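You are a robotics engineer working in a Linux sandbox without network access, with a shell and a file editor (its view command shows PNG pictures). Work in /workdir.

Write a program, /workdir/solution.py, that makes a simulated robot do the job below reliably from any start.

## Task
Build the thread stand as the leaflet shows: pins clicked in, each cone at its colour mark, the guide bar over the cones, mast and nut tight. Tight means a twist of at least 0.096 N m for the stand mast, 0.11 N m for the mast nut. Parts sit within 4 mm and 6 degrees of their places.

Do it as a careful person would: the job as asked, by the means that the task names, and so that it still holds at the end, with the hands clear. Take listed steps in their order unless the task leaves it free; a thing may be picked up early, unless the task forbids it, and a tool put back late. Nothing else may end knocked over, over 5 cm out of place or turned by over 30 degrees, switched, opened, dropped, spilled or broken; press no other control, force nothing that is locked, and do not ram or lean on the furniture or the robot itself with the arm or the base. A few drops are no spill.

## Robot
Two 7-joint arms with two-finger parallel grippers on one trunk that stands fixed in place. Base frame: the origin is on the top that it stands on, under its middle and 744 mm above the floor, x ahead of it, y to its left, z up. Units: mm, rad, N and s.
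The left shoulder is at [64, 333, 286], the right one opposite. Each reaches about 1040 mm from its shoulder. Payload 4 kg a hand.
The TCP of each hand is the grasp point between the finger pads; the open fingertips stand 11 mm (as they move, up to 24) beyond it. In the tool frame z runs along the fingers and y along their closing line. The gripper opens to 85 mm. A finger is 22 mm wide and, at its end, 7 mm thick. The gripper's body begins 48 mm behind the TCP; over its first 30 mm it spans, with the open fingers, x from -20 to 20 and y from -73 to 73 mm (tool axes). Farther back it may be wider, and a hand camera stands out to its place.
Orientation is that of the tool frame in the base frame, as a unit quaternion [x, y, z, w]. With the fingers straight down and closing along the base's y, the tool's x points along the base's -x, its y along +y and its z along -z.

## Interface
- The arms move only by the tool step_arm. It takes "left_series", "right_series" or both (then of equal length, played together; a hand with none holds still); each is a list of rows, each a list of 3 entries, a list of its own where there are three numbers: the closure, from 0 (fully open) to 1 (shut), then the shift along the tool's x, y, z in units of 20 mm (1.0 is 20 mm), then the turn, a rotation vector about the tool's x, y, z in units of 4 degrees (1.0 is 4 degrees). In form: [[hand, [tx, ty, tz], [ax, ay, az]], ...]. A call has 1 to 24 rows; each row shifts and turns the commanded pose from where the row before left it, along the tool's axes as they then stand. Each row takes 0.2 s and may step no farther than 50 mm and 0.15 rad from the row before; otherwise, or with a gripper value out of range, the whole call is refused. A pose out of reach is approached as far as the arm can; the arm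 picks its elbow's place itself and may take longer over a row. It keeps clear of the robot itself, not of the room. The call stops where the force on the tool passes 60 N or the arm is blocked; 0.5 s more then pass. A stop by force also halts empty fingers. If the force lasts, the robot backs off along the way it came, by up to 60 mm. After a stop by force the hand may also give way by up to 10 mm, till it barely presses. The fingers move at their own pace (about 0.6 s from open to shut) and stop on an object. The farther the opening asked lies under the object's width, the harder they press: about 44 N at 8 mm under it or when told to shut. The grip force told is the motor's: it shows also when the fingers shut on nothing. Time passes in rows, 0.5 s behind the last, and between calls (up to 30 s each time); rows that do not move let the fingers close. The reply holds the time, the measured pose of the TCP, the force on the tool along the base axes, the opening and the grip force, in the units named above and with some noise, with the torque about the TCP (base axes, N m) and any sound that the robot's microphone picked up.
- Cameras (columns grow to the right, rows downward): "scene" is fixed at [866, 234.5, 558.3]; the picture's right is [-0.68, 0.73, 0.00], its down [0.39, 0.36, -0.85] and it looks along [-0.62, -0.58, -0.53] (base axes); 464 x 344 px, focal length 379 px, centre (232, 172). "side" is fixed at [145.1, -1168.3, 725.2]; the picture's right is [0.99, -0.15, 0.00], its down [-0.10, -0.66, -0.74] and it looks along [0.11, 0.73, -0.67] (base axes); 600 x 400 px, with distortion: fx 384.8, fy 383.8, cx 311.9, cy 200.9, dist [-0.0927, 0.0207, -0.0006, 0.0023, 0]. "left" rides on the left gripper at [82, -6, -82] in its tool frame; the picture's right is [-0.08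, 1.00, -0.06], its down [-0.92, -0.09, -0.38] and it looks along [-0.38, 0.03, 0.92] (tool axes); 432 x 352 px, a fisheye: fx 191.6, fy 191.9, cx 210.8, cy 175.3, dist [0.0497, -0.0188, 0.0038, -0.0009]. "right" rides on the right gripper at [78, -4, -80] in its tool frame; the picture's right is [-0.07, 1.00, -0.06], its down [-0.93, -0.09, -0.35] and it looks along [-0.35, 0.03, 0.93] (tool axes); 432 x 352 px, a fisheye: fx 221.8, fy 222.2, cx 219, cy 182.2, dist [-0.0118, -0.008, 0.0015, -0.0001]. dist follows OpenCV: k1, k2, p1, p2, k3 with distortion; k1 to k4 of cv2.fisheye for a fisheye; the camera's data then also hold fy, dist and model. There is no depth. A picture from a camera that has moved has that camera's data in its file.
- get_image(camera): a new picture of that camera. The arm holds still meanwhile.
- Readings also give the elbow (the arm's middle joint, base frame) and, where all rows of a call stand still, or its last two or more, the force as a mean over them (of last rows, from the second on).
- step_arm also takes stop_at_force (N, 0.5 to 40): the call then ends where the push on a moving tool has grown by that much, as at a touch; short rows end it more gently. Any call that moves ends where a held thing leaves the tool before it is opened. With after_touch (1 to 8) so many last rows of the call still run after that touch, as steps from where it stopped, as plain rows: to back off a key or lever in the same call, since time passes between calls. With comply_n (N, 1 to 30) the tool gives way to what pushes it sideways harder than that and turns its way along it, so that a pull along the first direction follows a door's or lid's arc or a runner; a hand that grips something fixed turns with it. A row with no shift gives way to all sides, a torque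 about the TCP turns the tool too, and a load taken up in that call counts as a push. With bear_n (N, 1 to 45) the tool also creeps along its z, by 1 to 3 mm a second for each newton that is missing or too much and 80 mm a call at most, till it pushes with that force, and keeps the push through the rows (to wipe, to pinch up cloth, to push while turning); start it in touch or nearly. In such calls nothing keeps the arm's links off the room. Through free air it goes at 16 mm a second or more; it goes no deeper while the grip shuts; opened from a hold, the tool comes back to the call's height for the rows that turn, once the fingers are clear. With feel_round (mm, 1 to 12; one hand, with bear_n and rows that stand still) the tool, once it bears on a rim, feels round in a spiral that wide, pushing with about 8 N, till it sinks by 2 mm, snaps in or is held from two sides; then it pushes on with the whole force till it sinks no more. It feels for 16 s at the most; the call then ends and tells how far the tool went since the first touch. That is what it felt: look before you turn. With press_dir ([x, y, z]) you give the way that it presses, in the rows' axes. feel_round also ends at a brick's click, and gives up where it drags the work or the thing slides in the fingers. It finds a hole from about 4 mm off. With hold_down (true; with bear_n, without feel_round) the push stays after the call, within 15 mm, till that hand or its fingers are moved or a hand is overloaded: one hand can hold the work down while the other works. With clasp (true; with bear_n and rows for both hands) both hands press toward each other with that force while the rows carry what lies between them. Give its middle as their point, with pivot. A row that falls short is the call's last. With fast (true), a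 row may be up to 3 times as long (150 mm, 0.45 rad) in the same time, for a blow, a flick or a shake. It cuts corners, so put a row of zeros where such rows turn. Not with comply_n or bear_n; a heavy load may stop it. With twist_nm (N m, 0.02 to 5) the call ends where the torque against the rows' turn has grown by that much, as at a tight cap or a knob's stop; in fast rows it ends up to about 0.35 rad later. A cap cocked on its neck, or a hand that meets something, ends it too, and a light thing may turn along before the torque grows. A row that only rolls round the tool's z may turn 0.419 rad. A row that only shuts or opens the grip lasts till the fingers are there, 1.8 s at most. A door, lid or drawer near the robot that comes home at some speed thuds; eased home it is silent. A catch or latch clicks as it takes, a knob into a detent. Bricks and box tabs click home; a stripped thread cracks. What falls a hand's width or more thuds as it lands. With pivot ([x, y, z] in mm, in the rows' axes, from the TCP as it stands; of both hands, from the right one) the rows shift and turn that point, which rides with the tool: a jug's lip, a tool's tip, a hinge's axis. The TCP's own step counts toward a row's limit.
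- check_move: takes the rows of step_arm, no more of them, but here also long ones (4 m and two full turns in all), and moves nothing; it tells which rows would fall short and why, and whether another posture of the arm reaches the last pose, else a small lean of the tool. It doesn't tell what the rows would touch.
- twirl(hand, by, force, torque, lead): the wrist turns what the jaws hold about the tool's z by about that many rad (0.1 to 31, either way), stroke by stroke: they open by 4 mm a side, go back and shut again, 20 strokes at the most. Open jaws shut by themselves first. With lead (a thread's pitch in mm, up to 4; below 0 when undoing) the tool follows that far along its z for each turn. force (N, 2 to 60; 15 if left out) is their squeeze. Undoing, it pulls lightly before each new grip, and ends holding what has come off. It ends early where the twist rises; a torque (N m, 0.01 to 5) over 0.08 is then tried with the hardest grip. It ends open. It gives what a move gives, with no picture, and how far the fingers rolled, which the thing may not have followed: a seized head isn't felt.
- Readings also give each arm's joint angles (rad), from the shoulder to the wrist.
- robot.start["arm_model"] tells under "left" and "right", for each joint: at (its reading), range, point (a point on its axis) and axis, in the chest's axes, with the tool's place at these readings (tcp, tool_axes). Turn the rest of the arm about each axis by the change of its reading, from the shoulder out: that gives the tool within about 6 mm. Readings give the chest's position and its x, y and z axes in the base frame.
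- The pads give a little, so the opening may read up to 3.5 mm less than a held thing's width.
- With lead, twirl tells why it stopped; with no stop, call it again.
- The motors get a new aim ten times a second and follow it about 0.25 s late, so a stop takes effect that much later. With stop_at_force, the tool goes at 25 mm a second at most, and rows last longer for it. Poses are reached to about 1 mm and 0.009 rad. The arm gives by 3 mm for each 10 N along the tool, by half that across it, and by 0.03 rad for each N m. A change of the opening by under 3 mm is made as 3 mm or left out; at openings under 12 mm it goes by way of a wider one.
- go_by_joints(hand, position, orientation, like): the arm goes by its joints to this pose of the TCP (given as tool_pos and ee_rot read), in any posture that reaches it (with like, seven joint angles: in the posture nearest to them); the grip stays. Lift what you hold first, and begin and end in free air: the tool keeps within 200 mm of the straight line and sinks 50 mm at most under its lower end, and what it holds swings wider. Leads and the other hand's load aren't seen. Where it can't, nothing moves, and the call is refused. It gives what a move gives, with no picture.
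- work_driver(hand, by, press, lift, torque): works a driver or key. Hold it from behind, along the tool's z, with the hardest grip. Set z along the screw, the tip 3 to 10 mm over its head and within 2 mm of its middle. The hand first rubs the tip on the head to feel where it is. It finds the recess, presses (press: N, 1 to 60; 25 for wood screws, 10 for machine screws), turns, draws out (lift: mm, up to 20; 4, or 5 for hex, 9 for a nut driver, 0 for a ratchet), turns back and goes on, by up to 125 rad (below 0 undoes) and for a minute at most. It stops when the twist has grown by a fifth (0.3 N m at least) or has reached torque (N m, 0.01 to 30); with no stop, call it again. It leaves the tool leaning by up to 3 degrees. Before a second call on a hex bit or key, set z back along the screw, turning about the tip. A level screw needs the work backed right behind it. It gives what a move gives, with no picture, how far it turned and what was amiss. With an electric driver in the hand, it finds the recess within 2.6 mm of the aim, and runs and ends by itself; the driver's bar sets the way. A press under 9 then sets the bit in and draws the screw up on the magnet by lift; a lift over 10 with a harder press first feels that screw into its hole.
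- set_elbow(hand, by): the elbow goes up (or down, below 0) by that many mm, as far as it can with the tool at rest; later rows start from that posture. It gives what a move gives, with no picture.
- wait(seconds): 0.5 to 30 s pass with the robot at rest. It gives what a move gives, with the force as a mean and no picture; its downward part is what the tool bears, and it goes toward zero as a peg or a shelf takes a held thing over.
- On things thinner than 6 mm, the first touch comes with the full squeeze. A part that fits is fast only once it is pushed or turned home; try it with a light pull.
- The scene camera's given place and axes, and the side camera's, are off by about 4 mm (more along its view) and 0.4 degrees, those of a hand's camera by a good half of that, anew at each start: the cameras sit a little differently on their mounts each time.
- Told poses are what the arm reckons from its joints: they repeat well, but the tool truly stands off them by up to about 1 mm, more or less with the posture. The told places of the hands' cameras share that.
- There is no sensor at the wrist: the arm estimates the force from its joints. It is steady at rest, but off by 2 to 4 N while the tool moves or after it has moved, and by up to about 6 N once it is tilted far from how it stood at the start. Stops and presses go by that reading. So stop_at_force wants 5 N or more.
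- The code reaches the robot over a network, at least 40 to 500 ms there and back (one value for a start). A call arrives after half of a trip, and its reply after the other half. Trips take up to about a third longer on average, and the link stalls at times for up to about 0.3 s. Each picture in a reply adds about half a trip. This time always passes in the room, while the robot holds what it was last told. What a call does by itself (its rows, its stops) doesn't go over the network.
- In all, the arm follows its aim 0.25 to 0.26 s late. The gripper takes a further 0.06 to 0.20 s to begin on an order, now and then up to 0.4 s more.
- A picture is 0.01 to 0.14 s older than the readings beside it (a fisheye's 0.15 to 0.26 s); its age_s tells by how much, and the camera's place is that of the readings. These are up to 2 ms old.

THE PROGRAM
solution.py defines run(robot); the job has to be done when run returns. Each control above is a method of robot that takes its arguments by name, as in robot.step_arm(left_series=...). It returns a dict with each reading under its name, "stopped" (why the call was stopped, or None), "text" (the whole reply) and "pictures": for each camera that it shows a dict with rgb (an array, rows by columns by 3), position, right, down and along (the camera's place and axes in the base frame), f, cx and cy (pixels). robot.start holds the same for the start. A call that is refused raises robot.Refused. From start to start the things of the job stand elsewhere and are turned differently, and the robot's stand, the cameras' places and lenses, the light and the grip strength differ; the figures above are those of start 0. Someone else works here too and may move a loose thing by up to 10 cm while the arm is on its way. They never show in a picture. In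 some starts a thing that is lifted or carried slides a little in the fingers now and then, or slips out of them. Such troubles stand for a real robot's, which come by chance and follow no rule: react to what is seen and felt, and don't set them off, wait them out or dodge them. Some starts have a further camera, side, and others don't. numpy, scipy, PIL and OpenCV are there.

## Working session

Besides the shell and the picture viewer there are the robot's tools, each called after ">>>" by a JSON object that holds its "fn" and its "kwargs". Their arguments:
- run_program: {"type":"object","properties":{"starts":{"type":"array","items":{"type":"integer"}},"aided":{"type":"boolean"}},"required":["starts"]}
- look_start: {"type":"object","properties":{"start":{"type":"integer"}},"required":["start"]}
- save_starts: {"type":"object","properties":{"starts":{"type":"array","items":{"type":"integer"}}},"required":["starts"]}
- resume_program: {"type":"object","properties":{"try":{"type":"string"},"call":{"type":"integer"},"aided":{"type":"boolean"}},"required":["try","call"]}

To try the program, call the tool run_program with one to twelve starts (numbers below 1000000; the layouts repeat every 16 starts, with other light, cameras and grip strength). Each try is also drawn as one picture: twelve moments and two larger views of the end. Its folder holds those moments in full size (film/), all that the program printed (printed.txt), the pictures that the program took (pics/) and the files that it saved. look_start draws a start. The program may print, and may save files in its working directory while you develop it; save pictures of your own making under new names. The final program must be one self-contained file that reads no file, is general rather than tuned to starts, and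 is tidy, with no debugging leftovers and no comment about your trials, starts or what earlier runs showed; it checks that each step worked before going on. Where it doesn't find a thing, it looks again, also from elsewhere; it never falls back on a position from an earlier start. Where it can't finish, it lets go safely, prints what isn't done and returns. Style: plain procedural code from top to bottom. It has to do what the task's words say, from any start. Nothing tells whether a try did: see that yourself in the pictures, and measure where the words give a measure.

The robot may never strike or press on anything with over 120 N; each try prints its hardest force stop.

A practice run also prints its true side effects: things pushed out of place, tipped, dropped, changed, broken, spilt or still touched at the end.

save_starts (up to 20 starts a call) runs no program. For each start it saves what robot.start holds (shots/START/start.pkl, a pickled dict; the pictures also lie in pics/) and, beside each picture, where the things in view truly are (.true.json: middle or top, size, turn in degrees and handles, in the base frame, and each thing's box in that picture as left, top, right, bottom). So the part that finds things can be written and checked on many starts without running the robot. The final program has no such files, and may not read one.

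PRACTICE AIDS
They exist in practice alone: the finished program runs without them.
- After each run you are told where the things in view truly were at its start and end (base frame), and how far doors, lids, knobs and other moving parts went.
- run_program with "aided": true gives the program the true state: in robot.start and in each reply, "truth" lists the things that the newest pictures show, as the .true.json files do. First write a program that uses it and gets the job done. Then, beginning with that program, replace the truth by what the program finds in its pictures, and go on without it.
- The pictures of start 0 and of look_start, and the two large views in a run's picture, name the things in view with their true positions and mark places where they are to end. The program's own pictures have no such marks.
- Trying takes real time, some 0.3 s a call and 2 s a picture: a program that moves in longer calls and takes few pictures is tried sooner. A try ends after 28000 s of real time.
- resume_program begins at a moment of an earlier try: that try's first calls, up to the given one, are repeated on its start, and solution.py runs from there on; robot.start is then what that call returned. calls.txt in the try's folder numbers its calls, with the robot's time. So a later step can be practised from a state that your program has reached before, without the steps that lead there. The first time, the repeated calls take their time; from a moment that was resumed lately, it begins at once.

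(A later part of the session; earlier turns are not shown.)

```bash
cd /workdir && wc -l src/* && cat src/0_head.py src/1_cam.py src/2_parts.py
```

```text
   42 src/0_head.py
  153 src/1_cam.py
  260 src/2_parts.py
  200 src/3_arm.py
  287 src/4_plan.py
  416 src/5_see.py
  293 src/6_job.py
   53 src/9_dev.py
 1704 total
"""Builds the thread stand: mast, pins, felt pads, cone holders, cones, guide bar and nut.

The arm next to the stand's base does the work. Its hand camera finds each part by the part's
edges, watches it in the fingers and checks it in its place. Lengths are in mm.
"""
import cv2
import numpy as np
from scipy.optimize import linear_sum_assignment
from scipy.spatial.transform import Rotation

UP = np.array([0.0, 0.0, 1.0])
ZERO = [0.0, 0.0, 0.0]


class Setback(Exception):
    """A step did not work."""


def unit(v):
    v = np.asarray(v, float)
    return v / (np.linalg.norm(v, axis=-1, keepdims=True) + 1e-12)


def rotation(vector):
    return Rotation.from_rotvec(vector).as_matrix()


def rotation_vector(matrix):
    return Rotation.from_matrix(matrix).as_rotvec()


def at_height(point, z):
    return np.array([point[0], point[1], z], float)


def apart(a, b):
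    """The horizontal distance of two points."""
    return float(np.hypot(a[0] - b[0], a[1] - b[1]))


def heading(direction):
    return np.degrees(np.arctan2(direction[1], direction[0]))


# ---------------------------------------------------------------- pictures

FINE = 2


def project(view, points):
    """The pixels of base-frame points in a picture."""
    local = (points - view["position"]) @ view["axes"]
    x, y, z = local[..., 0], local[..., 1], local[..., 2]
    k = view["dist"]
    radius = np.hypot(x, y) + 1e-9
    if view["model"] == "fisheye":
        t = np.arctan2(radius, z)
        gain = t * (1 + t * t * (k[0] + t * t * (k[1] + t * t * (k[2] + t * t * k[3])))) / radius
    else:
        t = np.minimum(radius / np.maximum(z, 1e-3), 1.5)
        gain = t * (1 + t * t * (k[0] + t * t * k[1])) / radius
    return np.stack([x * gain, y * gain], -1) * view["focal"] + view["centre"]


def sample(image, pixels, zoom=1):
    """Image values between the pixels; zero outside."""
    flat = ((pixels + 0.5) * zoom - 0.5).astype(np.float32).reshape(-1, 2)
    grid = np.resize(flat, (len(flat) // 1024 + 1, 1024, 2))
    values = cv2.remap(image, grid, None, cv2.INTER_LINEAR).reshape(grid.size // 2, -1)
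    return values[:len(flat)].reshape(pixels.shape[:-1] + image.shape[2:])


def remount(view, mount):
    """The view with its camera shifted and turned from the told pose, in the camera's axes."""
    position, axes = view["told"]
    return dict(view, position=position + axes @ mount[:3], axes=axes @ rotation(mount[3:] / 200))


def make_view(picture, mount, hand):
    """A picture with its edge maps; the hand (point groups) and the lens's dark rim are masked."""
    axes = Rotation.from_matrix(np.stack([picture[k] for k in ("right", "down", "along")], 1)).as_matrix()
    rgb = np.asarray(picture["rgb"], np.float32)
    view = remount({"told": (np.array(picture["position"], float), axes), "rgb": rgb,
                    "focal": np.array([picture["f"], picture.get("fy", picture["f"])]),
                    "centre": np.array([picture["cx"], picture["cy"]]) - 0.5,
                    "dist": picture.get("dist", np.zeros(4)), "model": picture.get("model")}, mount)

    level = cv2.resize(np.sqrt(rgb + 10), None, fx=FINE, fy=FINE, interpolation=cv2.INTER_CUBIC)
    level = cv2.GaussianBlur(level, None, 0.6 * FINE)
    gx, gy = (cv2.Sobel(level, cv2.CV_32F, i, 1 - i, scale=FINE / 8) for i in (1, 0))
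    xx, yy, xy = (gx * gx).mean(2), (gy * gy).mean(2), (gx * gy).mean(2)
    peak = cv2.dilate(xx + yy, cv2.getStructuringElement(cv2.MORPH_ELLIPSE, (7, 7)))
    peak = cv2.GaussianBlur(peak, None, 1.0) + 0.1 ** 2
    view["edges"] = np.dstack([(xx - yy) / peak, 2 * xy / peak, gx.mean(2), gy.mean(2)])
    view["slopes"] = np.dstack([xx, yy, xy])

    _, areas = cv2.connectedComponents((cv2.blur(rgb.max(2), (3, 3)) < 9).astype(np.uint8))
    corners = areas[[0, 0, -1, -1], [0, -1, 0, -1]]
    hidden = np.isin(areas, corners[corners > 0]).astype(np.uint8)
    for points in hand:
        cv2.fillConvexPoly(hidden, cv2.convexHull(project(view, points).round().astype(np.int32)), 1)
    view["open"] = 1 - cv2.dilate(hidden, np.ones((7, 7))).astype(np.float32)
    view["new"] = np.ones_like(view["open"])
    return view


def blackness(view):
    """How black each pixel is, from 0 to 1."""
    bright, dull = view["rgb"].max(2), view["rgb"].min(2)
    return np.clip(2.5 - 4 * (2 * bright - dull) / np.median(bright[view["open"] > 0]), 0, 1)


def changes(view, old, points):
    """The view with only what is new since an old one, taken of some points from the same pose."""
    shift = cv2.estimateAffine2D(project(old, points), project(view, points))[0]
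    now, then = (cv2.GaussianBlur(np.sqrt(item["rgb"] + 10), None, 0.8) for item in (view, old))
    then = cv2.warpAffine(then, shift, now.shape[1::-1], borderMode=cv2.BORDER_REPLICATE)
    then *= np.median((now / then)[view["open"] > 0], 0)
    lighter, darker = (now - cv2.dilate(then, None)).max(2), (cv2.erode(then, None) - now).max(2)
    new = cv2.dilate(np.clip(np.maximum(lighter, darker) / 0.4 - 1, 0, 1), np.ones((7, 7)))
    return dict(view, new=new, edges=view["edges"] * cv2.resize(new, None, fx=FINE, fy=FINE)[..., None],
                blackened=blackness(view) * np.clip(darker - 0.4, 0, 1))


def edge_pixels(view, points, tangents):
    """Edge elements in a picture: their pixels and their normals, which point out of the part."""
    pixels = project(view, points)
    along = unit(project(view, points + 0.2 * tangents) - pixels)
    return pixels, np.stack([-along[..., 1], along[..., 0]], -1)


def edge_match(view, pixels, normals, shade):
    """How well the picture's edges lie along the elements, from -1 to 1."""
    found = sample(view["edges"], pixels, FINE)
    nx, ny = normals[..., 0], normals[..., 1]
    match = found[..., 0] * (nx * nx - ny * ny) + found[..., 1] * 2 * nx * ny
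    wrong_way = shade * (found[..., 2] * nx + found[..., 3] * ny) > 0
    return np.where(wrong_way, np.minimum(match, 0), match)


def score(views, outline, origins, axes, least=0.5):
    """The mean edge match of an outline at many poses, with at least so many views' worth in sight."""
    total, seen = np.zeros(len(origins)), np.zeros(len(origins))
    for view in views:
        in_sight = np.nonzero(unit(origins - view["position"]) @ view["axes"][:, 2] > 0.35)[0]
        for some in np.array_split(in_sight, len(in_sight) // 1500 + 1):
            points, tangents, shade, weight = outline(origins[some], axes[some], view["position"])
            pixels, normals = edge_pixels(view, points, tangents)
            weight = weight / (weight.sum(1, keepdims=True) + 1e-9) * sample(view["open"], pixels)
            total[some] += (weight * edge_match(view, pixels, normals, shade)).sum(1)
            seen[some] += weight.sum(1)
    return total / np.maximum(seen, least)


def edge_offsets(view, pixels, normals, shade, reach):
    """How far along its normal each element's edge lies in the picture, and how clear it is."""
    steps = np.arange(-reach, reach + 0.01, 0.5)
    along, normals = pixels[:, None] + normals[:, None] * steps[:, None], normals[:, None]
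    nx, ny = normals[..., 0], normals[..., 1]
    slopes = sample(view["slopes"], along, FINE)
    slope = np.sqrt(np.abs(slopes[..., 0] * nx * nx + slopes[..., 1] * ny * ny + 2 * slopes[..., 2] * nx * ny))
    before, here, after = slope[:, :-2], slope[:, 1:-1], slope[:, 2:]
    clear = edge_match(view, along, normals, shade[:, None])[:, 1:-1] * ((here >= before) & (here > after))
    best = np.arange(len(pixels)), np.argmax(clear * np.exp(-(steps[1:-1] / reach) ** 2), 1)
    between = (before - after)[best] / ((before - 2 * here + after)[best] - 1e-9)
    return steps[1:-1][best[1]] + 0.25 * np.clip(between, -1, 1), np.maximum(clear[best] - 0.15, 0)


def fit(scene, spread, reaches=(4, 3, 2, 2, 2)):
    """The parameters, about zero within spread, that lay scene(parameters) on the pictures' edges.

    scene gives a list of (view, outline, origin, axes).
    """
    def elements(values):
        return [(view, *(item[0] for item in outline(origin[None], axes[None], view["position"])))
                for view, outline, origin, axes in scene(values)]

    values, prior = np.zeros(len(spread)), 0.5 / np.square(spread)
    for reach in reaches:
        nudged = [elements(values + 0.05 * row) for row in np.eye(len(values))]
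        slopes, offsets, weights = [], [], []
        for index, (view, points, tangents, shade, weight) in enumerate(elements(values)):
            pixels, normals = edge_pixels(view, points, tangents)
            offset, clear = edge_offsets(view, pixels, normals, shade, reach)
            slopes.append(np.stack([((project(*other[index][:2]) - pixels) * normals).sum(1) / 0.05
                                    for other in nudged], 1))
            offsets.append(offset)
            weights.append(weight * clear * sample(view["open"], pixels))
        slopes, offsets, weights = np.vstack(slopes), np.concatenate(offsets), np.concatenate(weights)
        step = np.zeros(len(values))
        for width in (reach, reach / 2, reach / 3, reach / 3):
            weighed = slopes.T * weights / (1 + ((offsets - slopes @ step) / width) ** 2) ** 2
            step = np.linalg.solve(weighed @ slopes + np.diag(prior), weighed @ offsets - prior * values)
        values = values + step
    return values


# ---------------------------------------------------------------- the parts' outlines

SEATS = (-128.0, -52.0, 52.0, 128.0)
BASE_THICK, TRAY_THICK, BAR_THICK = 23.0, 9.0, 8.0
BASE, TRAY, RACK = (340.8, 110.8), (249, 297), (249, 31)
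RACK_PLACE = (0, 120.5, 15)
RACK_HOLES = np.array([(x, 120.5, 0) for x in (-96, -32, 32, 96)])
MARK_OUT = -42.3
LIGHT, DARK = 1, -1


def flat_outline(scale, rectangles, holes=()):
    """The outline of level faces: rectangles (x, y, z, length, width, shade) and holes (x, z, radius)."""
    rows = []
    for x, y, z, length, width, shade in rectangles:
        corners = np.array([[-1, -1], [1, -1], [1, 1], [-1, 1], [-1, -1]]) * [length / 2, width / 2] + [x, y]
        for a, b in zip(corners, corners[1:]):
            count = int(np.linalg.norm(b - a) / 30) + 3
            rows += [(*(a + (b - a) * (i + 1) / (count + 1)), z, *unit(b - a), 0, shade) for i in range(count)]
    for x, z, radius in holes:
        rows += [(x + radius * np.cos(a), radius * np.sin(a), z, -np.sin(a), np.cos(a), 0, DARK)
                 for a in np.arange(10) * np.pi / 5]
    rows = np.array(rows)

    def outline(origins, axes, eye):
        ones, turned = np.ones((len(origins), len(rows))), axes.transpose(0, 2, 1)
        return origins[:, None] + scale * rows[:, :3] @ turned, rows[:, 3:6] @ turned, ones * rows[:, 6], ones
    return outline


def base_outline(scale):
    marks = [(x, MARK_OUT, 0, 44, 18, DARK) for x in SEATS]
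    return flat_outline(scale, [(*ZERO, *BASE, LIGHT)] + marks, [(x, 0, 5.9) for x in SEATS])


def bar_outline(scale):
    holes = [(0, BAR_THICK, 2.6)] + [(x, BAR_THICK, 2.2) for x in SEATS]
    return flat_outline(scale, [(0, 0, BAR_THICK, 287, 20.8, LIGHT)], holes)


def tray_outline(scale, has_rack):
    return flat_outline(scale, [(*ZERO, *TRAY, 0), (*RACK_PLACE, *RACK, 0)][:1 + has_rack])


def upright(yaw):
    return rotation(np.multiply.outer(yaw, UP))


def grid_about(centre, reach, step):
    x, y = np.meshgrid(*[np.arange(-reach, reach + 1e-6, step)] * 2)
    return (centre + np.stack([x, y, 0 * x], -1))[np.hypot(x, y) <= reach]


def strongest(origins, scores, spacing, count):
    """Indices of the best scores that lie apart."""
    chosen, scores = [], scores.copy()
    while len(chosen) < count and scores.max() > 0:
        chosen.append(int(np.argmax(scores)))
        scores[np.linalg.norm(origins - origins[chosen[-1]], axis=1) < spacing] = 0
    return chosen


def ground_edges(views, ground):
    """The mean directions of the edges over a grid of points: with their sense, then without it."""
    total, seen = 0, 0
    for view in views:
        pixels = project(view, ground)
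        grey = cv2.GaussianBlur(np.sqrt(sample(view["rgb"].min(2), pixels) + 10), None, 1.0)
        slopes = np.array([cv2.Sobel(grey, cv2.CV_32F, i, 1 - i, scale=1 / 8) for i in (1, 0)])
        x, y = slopes / (np.hypot(*slopes) + 0.15)
        total = total + sample(view["open"] * view["new"], pixels) * np.array([x, y, x * x - y * y, 2 * x * y])
        seen = seen + sample(view["open"], pixels)
    return total / np.maximum(seen, 1.5, dtype=np.float32)


def flat_candidates(views, outline, axes, centre, reach, count):
    """Likely level poses (origin, yaw) of an outline at the height of centre."""
    step, half = 2.5, 82
    line = np.arange(-reach - step * half, reach + step * half, step)
    ground = centre + np.stack([*np.meshgrid(line, line), np.zeros((len(line),) * 2)], -1)
    fields = ground_edges(views, ground)
    best, best_yaw = np.zeros(ground.shape[:2]), np.zeros(ground.shape[:2])
    for yaw in np.radians(np.arange(0, 360, 2.0)):
        points, tangents, shade, weight = (item[0] for item in outline(np.zeros((1, 3)), upright([yaw]) @ axes, 1e4 * UP))
        column, row = (np.round(points[:, :2] / step).astype(int) + half).T
        x, y, plain, response = -tangents[:, 1], tangents[:, 0], shade == 0, 0
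        for field, wanted in zip(fields, (shade * x, shade * y, plain * (x * x - y * y), plain * 2 * x * y)):
            if wanted.any():
                kernel = np.zeros((2 * half + 1,) * 2, np.float32)
                np.add.at(kernel, (row, column), wanted * weight)
                response = response + cv2.filter2D(field, -1, kernel, borderType=cv2.BORDER_CONSTANT)
        best_yaw[response > best] = yaw
        best = np.maximum(best, response)
    best[np.linalg.norm(ground - centre, axis=-1) > reach] = 0
    ground = ground.reshape(-1, 3)
    return [(ground[i], best_yaw.flat[i]) for i in strongest(ground, best.ravel(), 12, count)]


# Sections of the round parts from foot to top: (radius, height, weight of the circle there, its
# shade, weight of the side that follows). The last circle of a hollow part is its bore.
SECTIONS = {
    "mast": [(7.9, 0, 0.5, 0, 4), (8, 180, 1.5, 0, 0), (2.6, 180, 0, 0, 1), (2.3, 200, 0.5, 0, 0)],
    "pin": [(5.5, 0, 0.3, DARK, 0.3), (5.5, 14, 0, 0, 0), (6, 14, 0, 0, 3), (5.7, 84, 0, 0, 0.5),
            (3.1, 95, 2, LIGHT, 0)],
    "bare pin": [(5.5, 0, 1.5, DARK, 1), (5.5, 14, 1, 0, 0), (6, 14, 0, 0, 3), (5.7, 84, 0, 0, 0.7),
                 (3.1, 95, 0.7, 0, 0)],
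    "pad": [(26.8, 0, 2, DARK, 0), (26.8, 8.7, 3, 0, 0), (6.3, 8.7, 1, 0, 0)],
    "holder": [(16, 0, 2, DARK, 2), (11.7, 42, 1.5, 0, 0), (5.6, 42, 1.5, DARK, 0)],
    "cone": [(26.3, 6, 1.5, 0, 3), (19.3, 89.5, 1.5, 0, 0), (12, 89.5, 0, 0, 0.3), (12, 100, 1, 0, 0),
             (7.9, 100, 2, DARK, 0)],
    "nut": [(14.3, 0, 2, 0, 0.5), (13.9, 10.6, 3, 0, 0), (2.5, 10.6, 1.5, DARK, 0)],
}
LYING = {kind: rotation([0, np.radians(tilt), 0]) for kind, tilt in (("mast", 90), ("pin", 90), ("holder", 96), ("cone", 95))}


def round_outline(kind, scale):
    """The outline of a round part as seen from an eye: its visible circles and its two sides."""
    section = np.array(SECTIONS[kind], float) * [scale, scale, 1, 1, 1]
    ends = np.vstack([[0, section[0, 1]], section[:, :2], [0, section[-1, 1]]])
    faces = unit(np.diff(ends, axis=0))[:, ::-1] * [1, -1]
    circles, sides = [], []
    for i, (radius, z, weight, shade, side_weight) in enumerate(section):
        count = 2 * int(4 + radius / 3) if weight else 0
        circles += [(radius, z, (k + 0.5) * 2 * np.pi / count, weight / count, shade, *faces[i], *faces[i + 1])
                    for k in range(count)]
        dr, dz = ends[i + 2] - ends[i + 1]
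        count = int(1.5 + dz / 14) if side_weight else 0
        sides += [(radius + dr * (k + 0.5) / count, z + dz * (k + 0.5) / count, sign, side_weight / count / 2,
                   shade, dr / dz) for k in range(count) for sign in (-1, 1)]
    circles, sides = np.array(circles).T, np.array(sides).reshape(-1, 6).T

    def outline(origins, axes, eye):
        up = axes[:, None, :, 2]
        high = ((eye - origins[:, None]) * up).sum(-1)
        toward = eye - origins[:, None] - high[..., None] * up
        far, toward = np.linalg.norm(toward, axis=-1) + 1e-6, unit(toward)
        across = np.cross(up, toward)

        def outward(angle):
            return np.cos(angle)[..., None] * toward + np.sin(angle)[..., None] * across

        radius, z, angle, weight, shade, *normals = circles
        facing = [(far * np.cos(angle) - radius) * nr + (high - z) * nz > 0 for nr, nz in (normals[:2], normals[2:])]
        first = (radius[:, None] * outward(angle) + z[:, None] * up + origins[:, None],
                 outward(angle + np.pi / 2) * np.sign(high - z)[..., None],
                 shade * (high - z > 0.5 * far), weight * (facing[0] | facing[1]) * 8)
        radius, z, sign, weight, shade, slope = sides
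        cosine = (radius + slope * (high - z)) / far
        rim = outward(sign * np.arccos(np.clip(cosine, -1, 1)))
        second = (radius[:, None] * rim + z[:, None] * up + origins[:, None],
                  (slope[:, None] * rim + up) * sign[:, None], shade + 0 * far, weight * (np.abs(cosine) < 0.8) * 8)
        return [np.concatenate(pair, 1) for pair in zip(first, second)]
    return outline


def new_part(kind, scale, origin, axes):
    """A part at a pose. Its spine is a row of discs (x, y, z, radius) that fill it out."""
    if kind == "bar":
        outline, spine = bar_outline(scale), [(x, 0, z, 11) for x in np.linspace(-134, 134, 19) for z in (0, BAR_THICK)]
    else:
        radii, heights = np.array(SECTIONS[kind])[:, :2].T
        levels = np.arange(0, heights[-1], 18)
        outline = round_outline(kind, scale)
        spine = [(0, 0, z, r) for z, r in sorted([*zip(levels, np.interp(levels, heights, radii)), *zip(heights, radii)])]
    return {"kind": kind, "origin": origin, "axes": axes, "outline": outline, "spine": scale * np.array(spine)}


def bare_part(kind, scale, origin, axes):
    """A part that is out of its hole, so that a pin shows its dark foot."""
    part = new_part(kind, scale, origin, axes)
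    return dict(part, outline=round_outline("bare pin", scale)) if kind == "pin" else part


def part_points(part):
    angles = np.arange(12) * np.pi / 6
    ring = np.stack([np.cos(angles), np.sin(angles), 0 * angles], 1)
    points = part["spine"][:, None, :3] + part["spine"][:, None, 3:] * ring
    return points.reshape(-1, 3) @ part["axes"].T + part["origin"]


def part_middle(part):
    return part["origin"] + part["axes"][:, 2] * part["spine"][-1, 2] / 2


def part_bottom(part):
    return part_points(part)[:, 2].min()


def part_top(part):
    return part_points(part)[:, 2].max()


def part_tilt(part):
    """A part's angle to the vertical, in degrees."""
    return np.degrees(np.arccos(np.clip(part["axes"][2, 2], -1, 1)))


def part_turned(part, turn):
    """A part turned about its middle."""
    middle = part_middle(part)
    return dict(part, origin=middle + turn @ (part["origin"] - middle), axes=turn @ part["axes"])


def part_score(views, part, least):
    return score(views, part["outline"], part["origin"][None], part["axes"][None], least)[0]


def part_posts(part):
    """Upright posts (x, y, radius, top) that hold a part."""
    x, y, z = (part["spine"][:, :3] @ part["axes"].T + part["origin"]).T
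    radii = part["spine"][:, 3]
    return np.stack([x, y, radii, z + radii * np.hypot(*part["axes"][:2, 2])], 1)


def slab_posts(slab, scale, size, middle=ZERO):
    """Posts that fill out a level slab: closely along its edges, loosely inside."""
    lines = [np.linspace(12 - side / 2, side / 2 - 12, int(side / 13)) for side in size]
    spots = [(x, y, -1) for i, x in enumerate(lines[0]) for j, y in enumerate(lines[1])
             if abs(x) == lines[0][-1] or abs(y) == lines[1][-1] or i % 2 == j % 2 == 0]
    return np.insert(slab["origin"] + scale * np.add(spots, middle) @ slab["axes"].T, 2, 12 * scale, 1)


def without(view, parts):
    """The view with some parts masked."""
    mask = view["open"].copy()
    for part in parts:
        rings = project(view, part_points(part)).round().astype(np.int32).reshape(-1, 12, 2)
        for first in range(len(rings)):
            hull = cv2.convexHull(rings[first:first + 4].reshape(-1, 2))
            cv2.fillConvexPoly(mask, hull, 0)
            cv2.polylines(mask, [hull], True, 0, 3)
    return dict(view, open=mask)


def freedoms(shifts, turns=ZERO, axes=np.eye(3)):
    """Ways in which a part may be off: so many mm along the axes and degrees about them."""
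    rows = np.kron(np.eye(2), axes.T) * np.r_[shifts, np.radians(turns)][:, None]
    return rows[rows.any(1)]


def refine(views, guess, ways, reaches=(4, 3, 2, 2), least=0.5):
    """A part as it fits the views, with its score."""
    def pose(values):
        twist = values @ ways
        return guess["origin"] + twist[:3], rotation(twist[3:]) @ guess["axes"]

    origin, axes = pose(fit(lambda values: [(view, guess["outline"], *pose(values)) for view in views],
                            np.ones(len(ways)), reaches))
    part = dict(guess, origin=origin, axes=axes)
    return dict(part, score=part_score(views, part, least))


def likeliest(views, part, origins, axes, count, least):
    """The part at the best of many poses."""
    origins, axes = np.broadcast_arrays(origins[..., None], axes)
    origins, axes = origins[..., 0].reshape(-1, 3), axes.reshape(-1, 3, 3)
    scores = score(views, part["outline"], origins, axes, least) + 1
    return [dict(part, origin=origins[i], axes=axes[i]) for i in strongest(origins, scores, 12, count)]
```

```bash
cd /workdir && cat src/3_arm.py src/4_plan.py
```

```text
# ---------------------------------------------------------------- the arm's reach and outline

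WRIST_BACK = 309.5
JOINT_MARGIN = np.array([0.1, 0.1, 0.1, 0.012, 0.1, 0.08, 0.12])
JOINT_EASE = np.array([1, 1, 0.4, 1, 1, 1, 1])


def tool_axes(yaw, lean=0.0):
    """Fingers down and the camera toward yaw; the wrist leans away from the camera (degrees)."""
    return Rotation.from_euler("ZY", [yaw, -lean], degrees=True).as_matrix() @ np.diag([1.0, -1, -1])


def forward(arm, joints):
    """The tool's place and axes, and a point and the axis of each joint."""
    model = arm["model"]
    turns = rotation(unit(model["axis"]) * (joints - model["at"])[:, None])
    axes, shift, points, lines = np.eye(3), arm["chest"], [], []
    for turn, point, line in zip(turns, model["point"], model["axis"]):
        points.append(axes @ point + shift)
        lines.append(axes @ line)
        shift = shift + axes @ (point - turn @ point)
        axes = axes @ turn
    return axes @ model["tcp"] + shift, axes @ model["tool_axes"].T, np.array(points), np.array(lines)


def solve_joints(arm, place, axes, joints):
    low, high = arm["model"]["range"].T + [JOINT_MARGIN, -JOINT_MARGIN]
    joints = np.clip(joints, low, high)
    for _ in range(40):
        tcp, now, points, lines = forward(arm, joints)
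        error = np.r_[(place - tcp) / 300, rotation_vector(axes @ now.T)]
        if np.abs(error).max() < 5e-4:
            return joints
        jacobian = np.vstack([np.cross(lines, tcp - points).T / 300, lines.T])
        ease = JOINT_EASE
        for _ in range(2):
            eased = jacobian * ease
            step = ease * (eased.T @ np.linalg.solve(eased @ eased.T + 1e-3 * np.eye(6), error))
            ease = ease * ~(((joints <= low) & (step < 0)) | ((joints >= high) & (step > 0)))
        joints = np.clip(joints + step * min(1, 0.3 / (np.abs(step).max() + 1e-9)), low, high)
    return None


def posture(arm, place, axes):
    """Joint angles with the elbow up that reach a pose, or None."""
    wrist = place - WRIST_BACK * axes[:, 2] - arm["shoulder"]
    if not 240 < np.linalg.norm(wrist) < 725:
        return None
    sense = np.sign(arm["model"]["axis"][0][2])
    seed = np.array([sense * np.arctan2(wrist[1], wrist[0]), 0.4, 0, 1.8, 0, 0.94, 0])
    rest = forward(arm, seed)[1].T @ axes
    seed[6] = -sense * np.arctan2(rest[1, 0] - rest[0, 1], rest[0, 0] + rest[1, 1])
    joints = solve_joints(arm, place, axes, seed)
    if joints is None or abs(joints[2]) > 1.0 or abs(joints[4]) > 1.7 or joints[5] < 0.25:
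        return None
    return joints


def tip_reach(gap):
    """How far the fingertips stand beyond the TCP at an opening."""
    return np.sqrt(57.15 ** 2 - (gap / 2 - 5.5) ** 2) - 32.9


def box_points(xs, ys, zs):
    grids = [np.linspace(a, b, int(abs(b - a) / 9) + 2) for a, b in (xs, ys, zs)]
    return np.stack(np.meshgrid(*grids), -1).reshape(-1, 3)


def finger_boxes(gap):
    """Point groups that fill out the fingers and their links, in the tool frame."""
    half, tip = gap / 2, tip_reach(gap)
    boxes = [box_points((-11, 11), (half, half + 7.5), (tip - 18, tip)),
             box_points((-11, 11), (half, half + 14), (tip - 38, tip - 20)),
             box_points((-15, 15), (half, half + 28), (tip - 54, tip - 40)),
             box_points((-15, 15), (half / 2, half / 2 + 50), (tip - 72, tip - 56)),
             box_points((-20, 20), (0, 64 + gap / 10), (-88, -49))]
    return boxes + [box * [1, -1, 1] for box in boxes]


def hand_points(gap):
    """Points that fill out the fingers, gripper, cameras and wrist, in the tool frame."""
    angle, back = np.meshgrid(np.arange(0, 6.28, 0.26), np.arange(-100, -330, -15))
    wrist = np.stack([39 * np.cos(angle), 39 * np.sin(angle), back], -1).reshape(-1, 3)
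    return np.vstack([*finger_boxes(gap), wrist,
                      box_points((-58, -37), (-17, 17), (-118, -79)),
                      box_points((66, 102), (-19, 19), (-112, -76)),
                      box_points((38, 78), (-47, 47), (-170, -134))])


def clearance(points, posts):
    """The least distance of points from upright posts (x, y, radius, top)."""
    if not len(posts):
        return 999.0
    posts = np.asarray(posts, float)
    side = np.linalg.norm(points[:, None, :2] - posts[:, :2], axis=-1) - posts[:, 2]
    return float(np.maximum(side, points[:, None, 2] - posts[:, 3]).min())


def own_clearance(arm, points, joints):
    """The least distance of points from the trunk, the arm's column and the upper arm."""
    x, y, z = arm["shoulder"]
    shoulder, elbow = forward(arm, joints)[2][[1, 3]]
    bone = elbow - shoulder
    nearest = shoulder + np.clip((points - shoulder) @ bone / (bone @ bone), 0, 1)[:, None] * bone
    return min(np.linalg.norm(points - nearest, axis=1).min() - 55,
               clearance(points, [(x, y, 48, z), (x, -y, 60, z + 60), (0, 0, 75, 140), (0, 0, 45, 2000)]))


def can_descend(arm, place, axes, body, drop):
    """Whether the tool can come straight down to a pose from so much higher."""
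    joints = posture(arm, place, axes)
    for spot in place + np.linspace(0, drop, 4)[:, None] * UP:
        if joints is not None:
            joints = solve_joints(arm, spot, axes, joints)
        if joints is None or joints[3] < 0.25 or own_clearance(arm, body @ axes.T + spot, joints) < 3:
            return False
    return True


def highest(arm, joints, top):
    """Joint angles that have the tool straight above, at height top or as near to it as it gets."""
    place, axes = forward(arm, joints)[:2]
    for z in np.linspace(place[2], max(top, place[2]), 7)[1:]:
        higher = solve_joints(arm, at_height(place, z), axes, joints)
        if higher is None or higher[3] < 0.25:
            break
        joints = higher
    return joints


# ---------------------------------------------------------------- moving

def new_arm(robot, hand):
    model = {key: np.array(value, float) for key, value in robot.start["arm_model"][hand].items()}
    chest = np.array(robot.start["chest position"], float)
    arm = {"robot": robot, "hand": hand, "model": model, "chest": chest, "clicks": 0,
           "shoulder": chest + at_height(model["point"][0], model["point"][1][2]),
           "opening": 85.0, "mount": np.zeros(6)}
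    take_reply(arm, robot.start)
    return arm


def take_reply(arm, reply, aim=None):
    """Keeps a reply's readings. Without a known aim, the next move starts from the pose read."""
    hand = arm["hand"]
    arm["place"] = np.array(reply[hand + "_tool_pos"], float)
    arm["axes"] = Rotation.from_quat(reply[hand + "_ee_rot"]).as_matrix()
    arm["joints"] = np.array(reply[hand + "_joint angles"], float)
    arm["force"] = np.array(reply[hand + "_wrist_force"], float)
    arm["gap"], arm["squeeze"] = reply[hand + "_finger_gap"], reply[hand + "_finger_force"]
    arm["aim"] = aim if aim and not reply["stopped"] else (arm["place"], arm["axes"])
    arm["clicks"] += any(sound in str(reply.get("heard")) for sound in ("snap", "click"))
    trace(arm, reply)  # DEV
    return reply


def play(arm, rows, aim=None, **options):
    return take_reply(arm, arm["robot"].step_arm(**{arm["hand"] + "_series": rows}, **options), aim)


def still_rows(arm, count):
    return [[1 - arm["opening"] / 85, ZERO, ZERO]] * count


def rows_to(arm, place, axes, step):
    start, start_axes = arm["aim"]
    turn = rotation_vector(start_axes.T @ axes)
    count = int(np.ceil(max(np.linalg.norm(place - start) / step, np.linalg.norm(turn) / 0.12, 1)))
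    return [[1 - arm["opening"] / 85,
             ((place - start) @ start_axes @ rotation(turn * i / count) / count / 20).tolist(),
             (np.degrees(turn) / count / 4).tolist()] for i in range(count)]


def move(arm, place, axes=None, step=35.0, rest=0, **options):
    """Moves the tool in a straight line. Tells whether a force stopped it."""
    axes = arm["aim"][1] if axes is None else axes
    rows = rows_to(arm, place, axes, step) + still_rows(arm, rest)
    for first in range(0, len(rows), 24):
        if play(arm, rows[first:first + 24], (place, axes), **options)["stopped"]:
            return True
    return False


def steer(arm, point, target, **options):
    """Brings a point that rides with the tool to target, allowing for the arm's present lag."""
    return move(arm, arm["aim"][0] + target - arm["place"] - arm["axes"] @ point, **options)


def set_opening(arm, opening):
    arm["opening"] = float(np.clip(opening, 0, 85))
    play(arm, still_rows(arm, 1), arm["aim"])


def swing(arm, place, axes, joints):
    """Moves the tool by the arm's joints. Tells whether it was stopped."""
    reply = arm["robot"].go_by_joints(hand=arm["hand"], position=place.tolist(), like=joints.tolist(),
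                                      orientation=Rotation.from_matrix(axes).as_quat().tolist())
    return take_reply(arm, reply, (place, axes))["stopped"]


# ---------------------------------------------------------------- ways through the room

def on_base(job, x, height, y=0.0):
    return job["base"]["origin"] + job["scale"] * job["base"]["axes"] @ [x, y, height]


def in_tool(part, place, axes):
    """A part in the frame of a tool pose."""
    return dict(part, origin=(part["origin"] - place) @ axes, axes=axes.T @ part["axes"])


def in_room(held, place, axes):
    """A held part in the base frame, with the tool at a pose."""
    return dict(held, origin=place + axes @ held["origin"], axes=axes @ held["axes"])


def tool_for(held, part):
    """The tool's pose that has a held part at the pose of part."""
    axes = part["axes"] @ held["axes"].T
    return part["origin"] - axes @ held["origin"], axes


def carried(job):
    return in_room(job["held"], job["arm"]["place"], job["arm"]["axes"])


def obstacles(job, but=None, above=-np.inf):
    """Posts for the leaflet, the trays, the base and the parts, as far as they stand higher than a level."""
    posts = np.vstack([job["leaflet"], slab_posts(job["base"], job["scale"], BASE),
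                       *(posts for zone in job["zones"] for posts in zone["posts"]),
                       *(part_posts(part) for part in job["loose"] + job["built"] if part is not but)])
    return posts[posts[:, 3] > above]


def room(points, posts):
    """The clearance of points, leaving out what is far apart anyway."""
    low, high = points.min(0), points.max(0)
    near = np.all((posts[:, :2] > low[:2] - 70) & (posts[:, :2] < high[:2] + 70), 1) & (posts[:, 3] > low[2] - 20)
    return clearance(points[points[:, 2] < posts[near, 3].max(initial=low[2]) + 21], posts[near])


def waypoints(job, first, last, most_out):
    """Postures from first to last that have the tool at most so far out toward the table's edge."""
    arm, inward = job["arm"], job["base"]["axes"][:, 1]
    hops = np.abs(last - first) / ([0.7] * 4 + [1.3] * 3 if job["held"] else 1.3)
    stops = np.linspace(first, last, int(hops.max()) + 2)
    poses = [forward(arm, joints)[:2] for joints in stops]
    outs = np.array([(job["base"]["origin"] - place) @ inward for place, _ in poses])
    excess = outs - np.maximum(np.linspace(outs[0], outs[-1], len(outs)), most_out)
    for i in np.nonzero(excess > 1)[0]:
        joints = solve_joints(arm, poses[i][0] + excess[i] * inward, poses[i][1], stops[i])
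        if joints is not None:
            stops[i] = joints
    return stops


def is_free(job, stops, body, posts):
    for first, last in zip(stops, stops[1:]):
        for joints in np.linspace(first, last, 14):
            place, axes = forward(job["arm"], joints)[:2]
            points = body @ axes.T + place
            if min(room(points, posts), points[:, 2].min() - job["base"]["origin"][2] - 10,
                   own_clearance(job["arm"], points, joints) + 15) < 15:
                return False
    return True


def check_hold(job):
    """Notices a part that has left the fingers, and keeps where that was."""
    if job["held"] and (job["arm"]["squeeze"] < 2 or job["arm"]["gap"] < 4):
        job.update(lost=carried(job), held=None)
        raise Setback(f"the {job['lost']['kind']} is not in the fingers")


def check_way(job, stopped):
    check_hold(job)
    if stopped:
        raise Setback("the arm was stopped on its way")


def travel(job, place, axes):
    """Takes the tool to a pose in free air: up, past the things in the way, and down.

    A part is carried low and well inside the table's edge.
    """
    arm, posts = job["arm"], obstacles(job)
    goal = posture(arm, place, axes)
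    if goal is None:
        raise Setback("a pose is out of reach")
    body = hand_points(arm["gap"])
    if job["held"]:
        body = np.vstack([body, part_points(job["held"])])
    ways = [(top, out) for top in np.arange(min(arm["place"][2], place[2]), 520, 20)
            for out in ((100, 125, 160, 400) if job["held"] else (400,))]
    for top, out in sorted(ways, key=lambda way: way[0] + 1.5 * way[1]):
        stops = waypoints(job, highest(arm, arm["joints"], top), highest(arm, goal, top), out)
        if is_free(job, stops, body, posts):
            break
    else:
        raise Setback("there is no free way")
    log("travel", place, "top", top, out, len(stops))  # DEV
    height = forward(arm, stops[0])[0][2]
    if height > arm["place"][2] + 4:
        check_way(job, move(arm, at_height(arm["aim"][0], height)))
    fault(job, "carry", stops)  # DEV
    for joints in stops[1:]:
        if np.abs(joints - arm["joints"]).max() > 0.12:
            check_way(job, swing(arm, *forward(arm, joints)[:2], joints))
    check_way(job, move(arm, place, axes))


def approach(job, place, axes, opening):
    """Takes the empty hand to a pose, with the fingers no wider than needed on the way."""
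    if opening < job["arm"]["opening"]:
        set_opening(job["arm"], opening)
    travel(job, place, axes)
    if opening > job["arm"]["opening"]:
        set_opening(job["arm"], opening)


# ---------------------------------------------------------------- grips

# Per kind: the height of the fingertips' middle over its foot and its width there, for a part
# that stands and for one that lies. The fingers stay higher where the floor is in their way.
GRIPS = {"mast": [(169, 16), (92, 16)], "pin": [(70, 12), (52, 12)], "pad": [(0, 51)], "holder": [(33, 28), (25, 28)],
         "cone": [(76, 43), (48, 50)], "bar": [(0, 20)], "nut": [(0, 28)]}
# Per kind: the height of its foot over the base where it meets its mate, where the hand lets go
# of it at the lowest, and where it is home.
LEVELS = {"mast": (17, 5, 0), "pin": (0, -9, -15), "pad": (80, 0, 0), "holder": (80, 9, 9), "cone": (80, 9, 9),
          "bar": (200, 180, 180), "nut": (200, 192, 188)}
# Per kind: how much higher and how many degrees aslant it may be let go, to slide down its pin.
RELEASES = {"pad": [(73, slant) for slant in (0, -5, 5, -10, 10)],
            "holder": [(high, 0) for high in range(0, 41, 8)], "cone": [(high, 0) for high in range(0, 33, 8)]}
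# What is taken off the posts where the fingers have to go close.
TIGHT = np.array([0, 0, 3.5, 2])


def grip_of(job, part):
    """The height at which a part is gripped, its width there and the opening that clears it."""
    height, width = job["scale"] * np.array(GRIPS[part["kind"]][-int(part_tilt(part) > 60)])
    return height, width, width + 14


def grip_place(job, part, axes, shift=0):
    """The TCP that grips a part, so much nearer to its top, and whether the fingertips are at the floor then."""
    height, width, _ = grip_of(job, part)
    place = part["origin"] + (height + shift) * part["axes"][:, 2] - (tip_reach(width) - 11) * axes[:, 2]
    corner = 11 * (axes[:, 2] - np.sign(axes[2, 0]) * axes[:, 0])
    lowest = (place + corner + (tip_reach(width) - 11) * axes[:, 2])[2] - width / 2 * abs(axes[2, 1])
    lift = part_bottom(part) + 1 - lowest
    if lift < 0:
        return place, False
    return place + lift * UP - at_height(corner, 0) * np.interp(abs(axes[2, 0]), [0.14, 0.4], [0, 1]), True


def best_pose(job, options, opening, posts, drop, limit=np.inf):
    """Of options (cost, place, axes), the cheapest that the tool can come down to.

    Tight places cost more, and so does a camera that is turned toward the robot.
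    """
    arm, body, best = job["arm"], hand_points(opening), (limit, None, None)
    rated = [(cost + 3 - 3 * unit(at_height(place - arm["shoulder"], 0)) @ unit(at_height(axes[:, 0], 0)), place, axes)
             for cost, place, axes in options]
    for cost, place, axes in sorted(rated, key=lambda option: option[0]):
        if cost >= best[0]:
            break
        points = body @ axes.T + place
        gap = min(room(points, posts), points[body[:, 2] < -60, 2].min() - job["base"]["origin"][2], 16)
        cost += (16 - gap) ** 2 / 8
        if gap > 3 and cost < best[0] and can_descend(arm, place - 3 * UP, axes, body, drop):
            best = cost, place, axes
    return best


def plan_put(job, held, seat, limit=np.inf):
    """The cost of bringing a held part to its seat, and its pose where it is let go, or None."""
    kind, options = held["kind"], []
    entry, lowest, _ = LEVELS[kind]
    for yaw in np.radians(np.arange(0, 360, 180 if kind == "bar" else 15)):
        for high, slant in RELEASES.get(kind, [(0, 0)]):
            axes = job["base"]["axes"] @ upright(yaw) @ held["axes"].T @ rotation([0, np.radians(slant), 0])
            options.append((high / 2 + abs(slant), on_base(job, seat, lowest + high) - axes @ held["origin"], axes))
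    posts = obstacles(job, above=on_base(job, seat, lowest)[2])
    cost, place, axes = best_pose(job, options, held["opening"], posts, entry - lowest + 40, limit)
    return cost, None if place is None else in_room(held, place, axes)


def tried_at(job, part):
    """The tool's axes of the earlier attempts on a part where it is now."""
    return [axes for origin, axes in job["tried"] if apart(origin, part["origin"]) < 6]


def grip_options(job, part, lean):
    """The grips (cost, place, axes) that lean so far from a part's axis; those tried here before cost more.

    A felt pad keeps flat if it is gripped where its rim is narrowest: along its axes and between them.
    A rod that lies may be gripped anywhere along it.
    """
    if part["kind"] == "pad":
        yaws = [(yaw, ((yaw + 20) % 45 - 20) ** 2 / 2) for yaw in range(0, 360, 5)]
    else:
        yaws = [(yaw, 0) for yaw in range(0, 360, 180 if part["kind"] == "bar" or part_tilt(part) > 5 else 15)]
    shifts = (0, 16, -16, 28, -36) if part["kind"] in ("pin", "mast") and part_tilt(part) > 60 else (0,)
    tried, options = tried_at(job, part), []
    for yaw, cost in yaws:
        axes = part["axes"] @ tool_axes(yaw, lean)
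        cost += sum(15 * np.exp(-np.square(axes - other).sum()) + 10 * (axes[:, 1] @ other[:, 1]) ** 8 for other in tried)
        options += [(cost + abs(shift) / 2, grip_place(job, part, axes, shift)[0], axes)
                    for shift in shifts if axes[2, 2] < -0.5]
    return options


def plan_take(job, part, seat):
    """The best grip that suits both a part's place and its seat, or None."""
    opening, posts = grip_of(job, part)[2], obstacles(job, part, part_bottom(part) + 2)
    most = 72 if part_tilt(part) > 30 else 32 if part["kind"] in ("pad", "bar", "nut") else 40
    plan, limit = None, np.inf
    for lean in sorted(range(-most, most + 1, 8), key=abs):
        cost = abs(lean) * (2 if part["kind"] in ("mast", "nut") else 0.3)
        more, place, axes = best_pose(job, grip_options(job, part, lean), opening, posts, 100, limit - cost)
        if place is not None:
            rest, goal = plan_put(job, dict(in_tool(part, place, axes), opening=opening), seat, limit - cost - more)
            if goal:
                limit = cost + more + rest
                plan = {"cost": limit, "part": part, "pose": (place, axes), "opening": opening, "goal": goal, "to_seat": True}
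    return plan


def plan_shift(job, part, seat):
    """A grip, if need be a tight one, to lay an awkward part before the base as it suits its seat, or None."""
    opening, posts = grip_of(job, part)[1] + 6, obstacles(job, part)
    options = [(cost + 30 * (1 + axes[2, 2]), place, axes)
               for lean in range(-135, 136, 15) for cost, place, axes in grip_options(job, part, lean)]
    cost, place, axes = best_pose(job, options, opening, obstacles(job, part, part_bottom(part) + 2) - TIGHT, 100)
    if place is None:
        return None
    others = dict(job, loose=[other for other in job["loose"] if other is not part])
    spots = [on_base(job, x, -BASE_THICK, -125) for x in (0, -70, 70, -125, 125)]
    spots = [spot for spot in spots if all(apart(spot, part_middle(other)) > 85 for other in others["loose"])] or spots
    for yaw in (330, 210, 300, 240, 0, 180, 270, 60, 120):
        turn = job["base"]["axes"] @ upright(np.radians(yaw - heading(part["axes"][:, 2])))
        for spot in spots:
            goal = dict(part, origin=np.zeros(3), axes=turn @ part["axes"])
            goal["origin"] = spot - at_height(part_middle(goal), part_bottom(goal))
            there = [(0, *tool_for(in_tool(part, place, axes), goal))]
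            if (room(part_points(goal), posts) > 8 and best_pose(job, there, opening, posts, 100)[0] < np.inf
                    and plan_take(others, goal, seat)):
                return {"cost": cost + 50, "part": part, "pose": (place, axes), "opening": opening, "goal": goal,
                        "to_seat": False}
    return None


def plan_clearing(job, part, seat):
    """A grip that takes a hemmed-in part's nearest neighbour out of the way, or None."""
    gaps = [(clearance(part_points(part), part_posts(other) + [0, 0, 0, 999]) - other["spine"][-1, 2] / 2, other)
            for other in job["loose"] if other is not part and not other["stray"] and other["kind"] != "bar"]
    plans = (plan_shift(job, other, seat) for gap, other in sorted(gaps, key=lambda item: item[0]) if gap < 18)
    return next(filter(None, plans), None)


def plan_drag(job, part):
    """A pose with the shut fingers on a hemmed-in part, and their way that makes room round it, or None.

    A part that lies slides along its axis; across it, it rolls half as far as the fingers go.
    """
    posts, points = obstacles(job, part, part_bottom(part) + 2), part_points(part)
    axes, lies = upright(np.radians(heading(part["axes"][:, 2]))), part_tilt(part) > 60
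    inward, front = job["base"]["axes"][:, 1], on_base(job, 0, 0, -155)
    rated = [(np.mean([min(room(third + axes @ shift, posts + [0, 0, 0, 99]), 20) for third in np.array_split(points, 3)])
              - np.linalg.norm(shift) / 40, shift) for shift in grid_about(np.zeros(3), 120, 6)
             if (not lies or abs(shift[1]) < 7) and (part_middle(part) + axes @ shift - front) @ inward > 0]
    top = at_height(part_middle(part), part_top(part))
    turned = [(abs(lean) / 2, axes @ tool_axes(yaw, lean)) for yaw in range(0, 360, 90 if lies else 30) for lean in range(-24, 25, 8)]
    options = [(cost + abs(side), top + side * axes[:, 1] - tool @ [-11 * np.sign(round(tool[2, 0], 3)), 0, tip_reach(0)], tool)
               for cost, tool in turned for side in range(-6, 7, 3)]
    for _, shift in sorted(rated, key=lambda item: -item[0]):
        way, stages = axes @ (shift * [1, 1 + lies, 0]), np.linspace(0, 1, 9)
        if not shift.any() or len(tried_at(job, part)) > 2:
            break
        if min(room(points + axes @ shift * stage, posts) for stage in stages) > min(room(points, posts), 1) - 2:
            passed = np.vstack([posts - TIGHT - [*way[:2] * stage, 0, 0] for stage in stages[::2]])
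            cost, *pose = best_pose(job, options, 0, passed, 60)
            if cost < np.inf:
                return {"cost": cost, "part": part, "pose": pose, "way": way}
    return None
```

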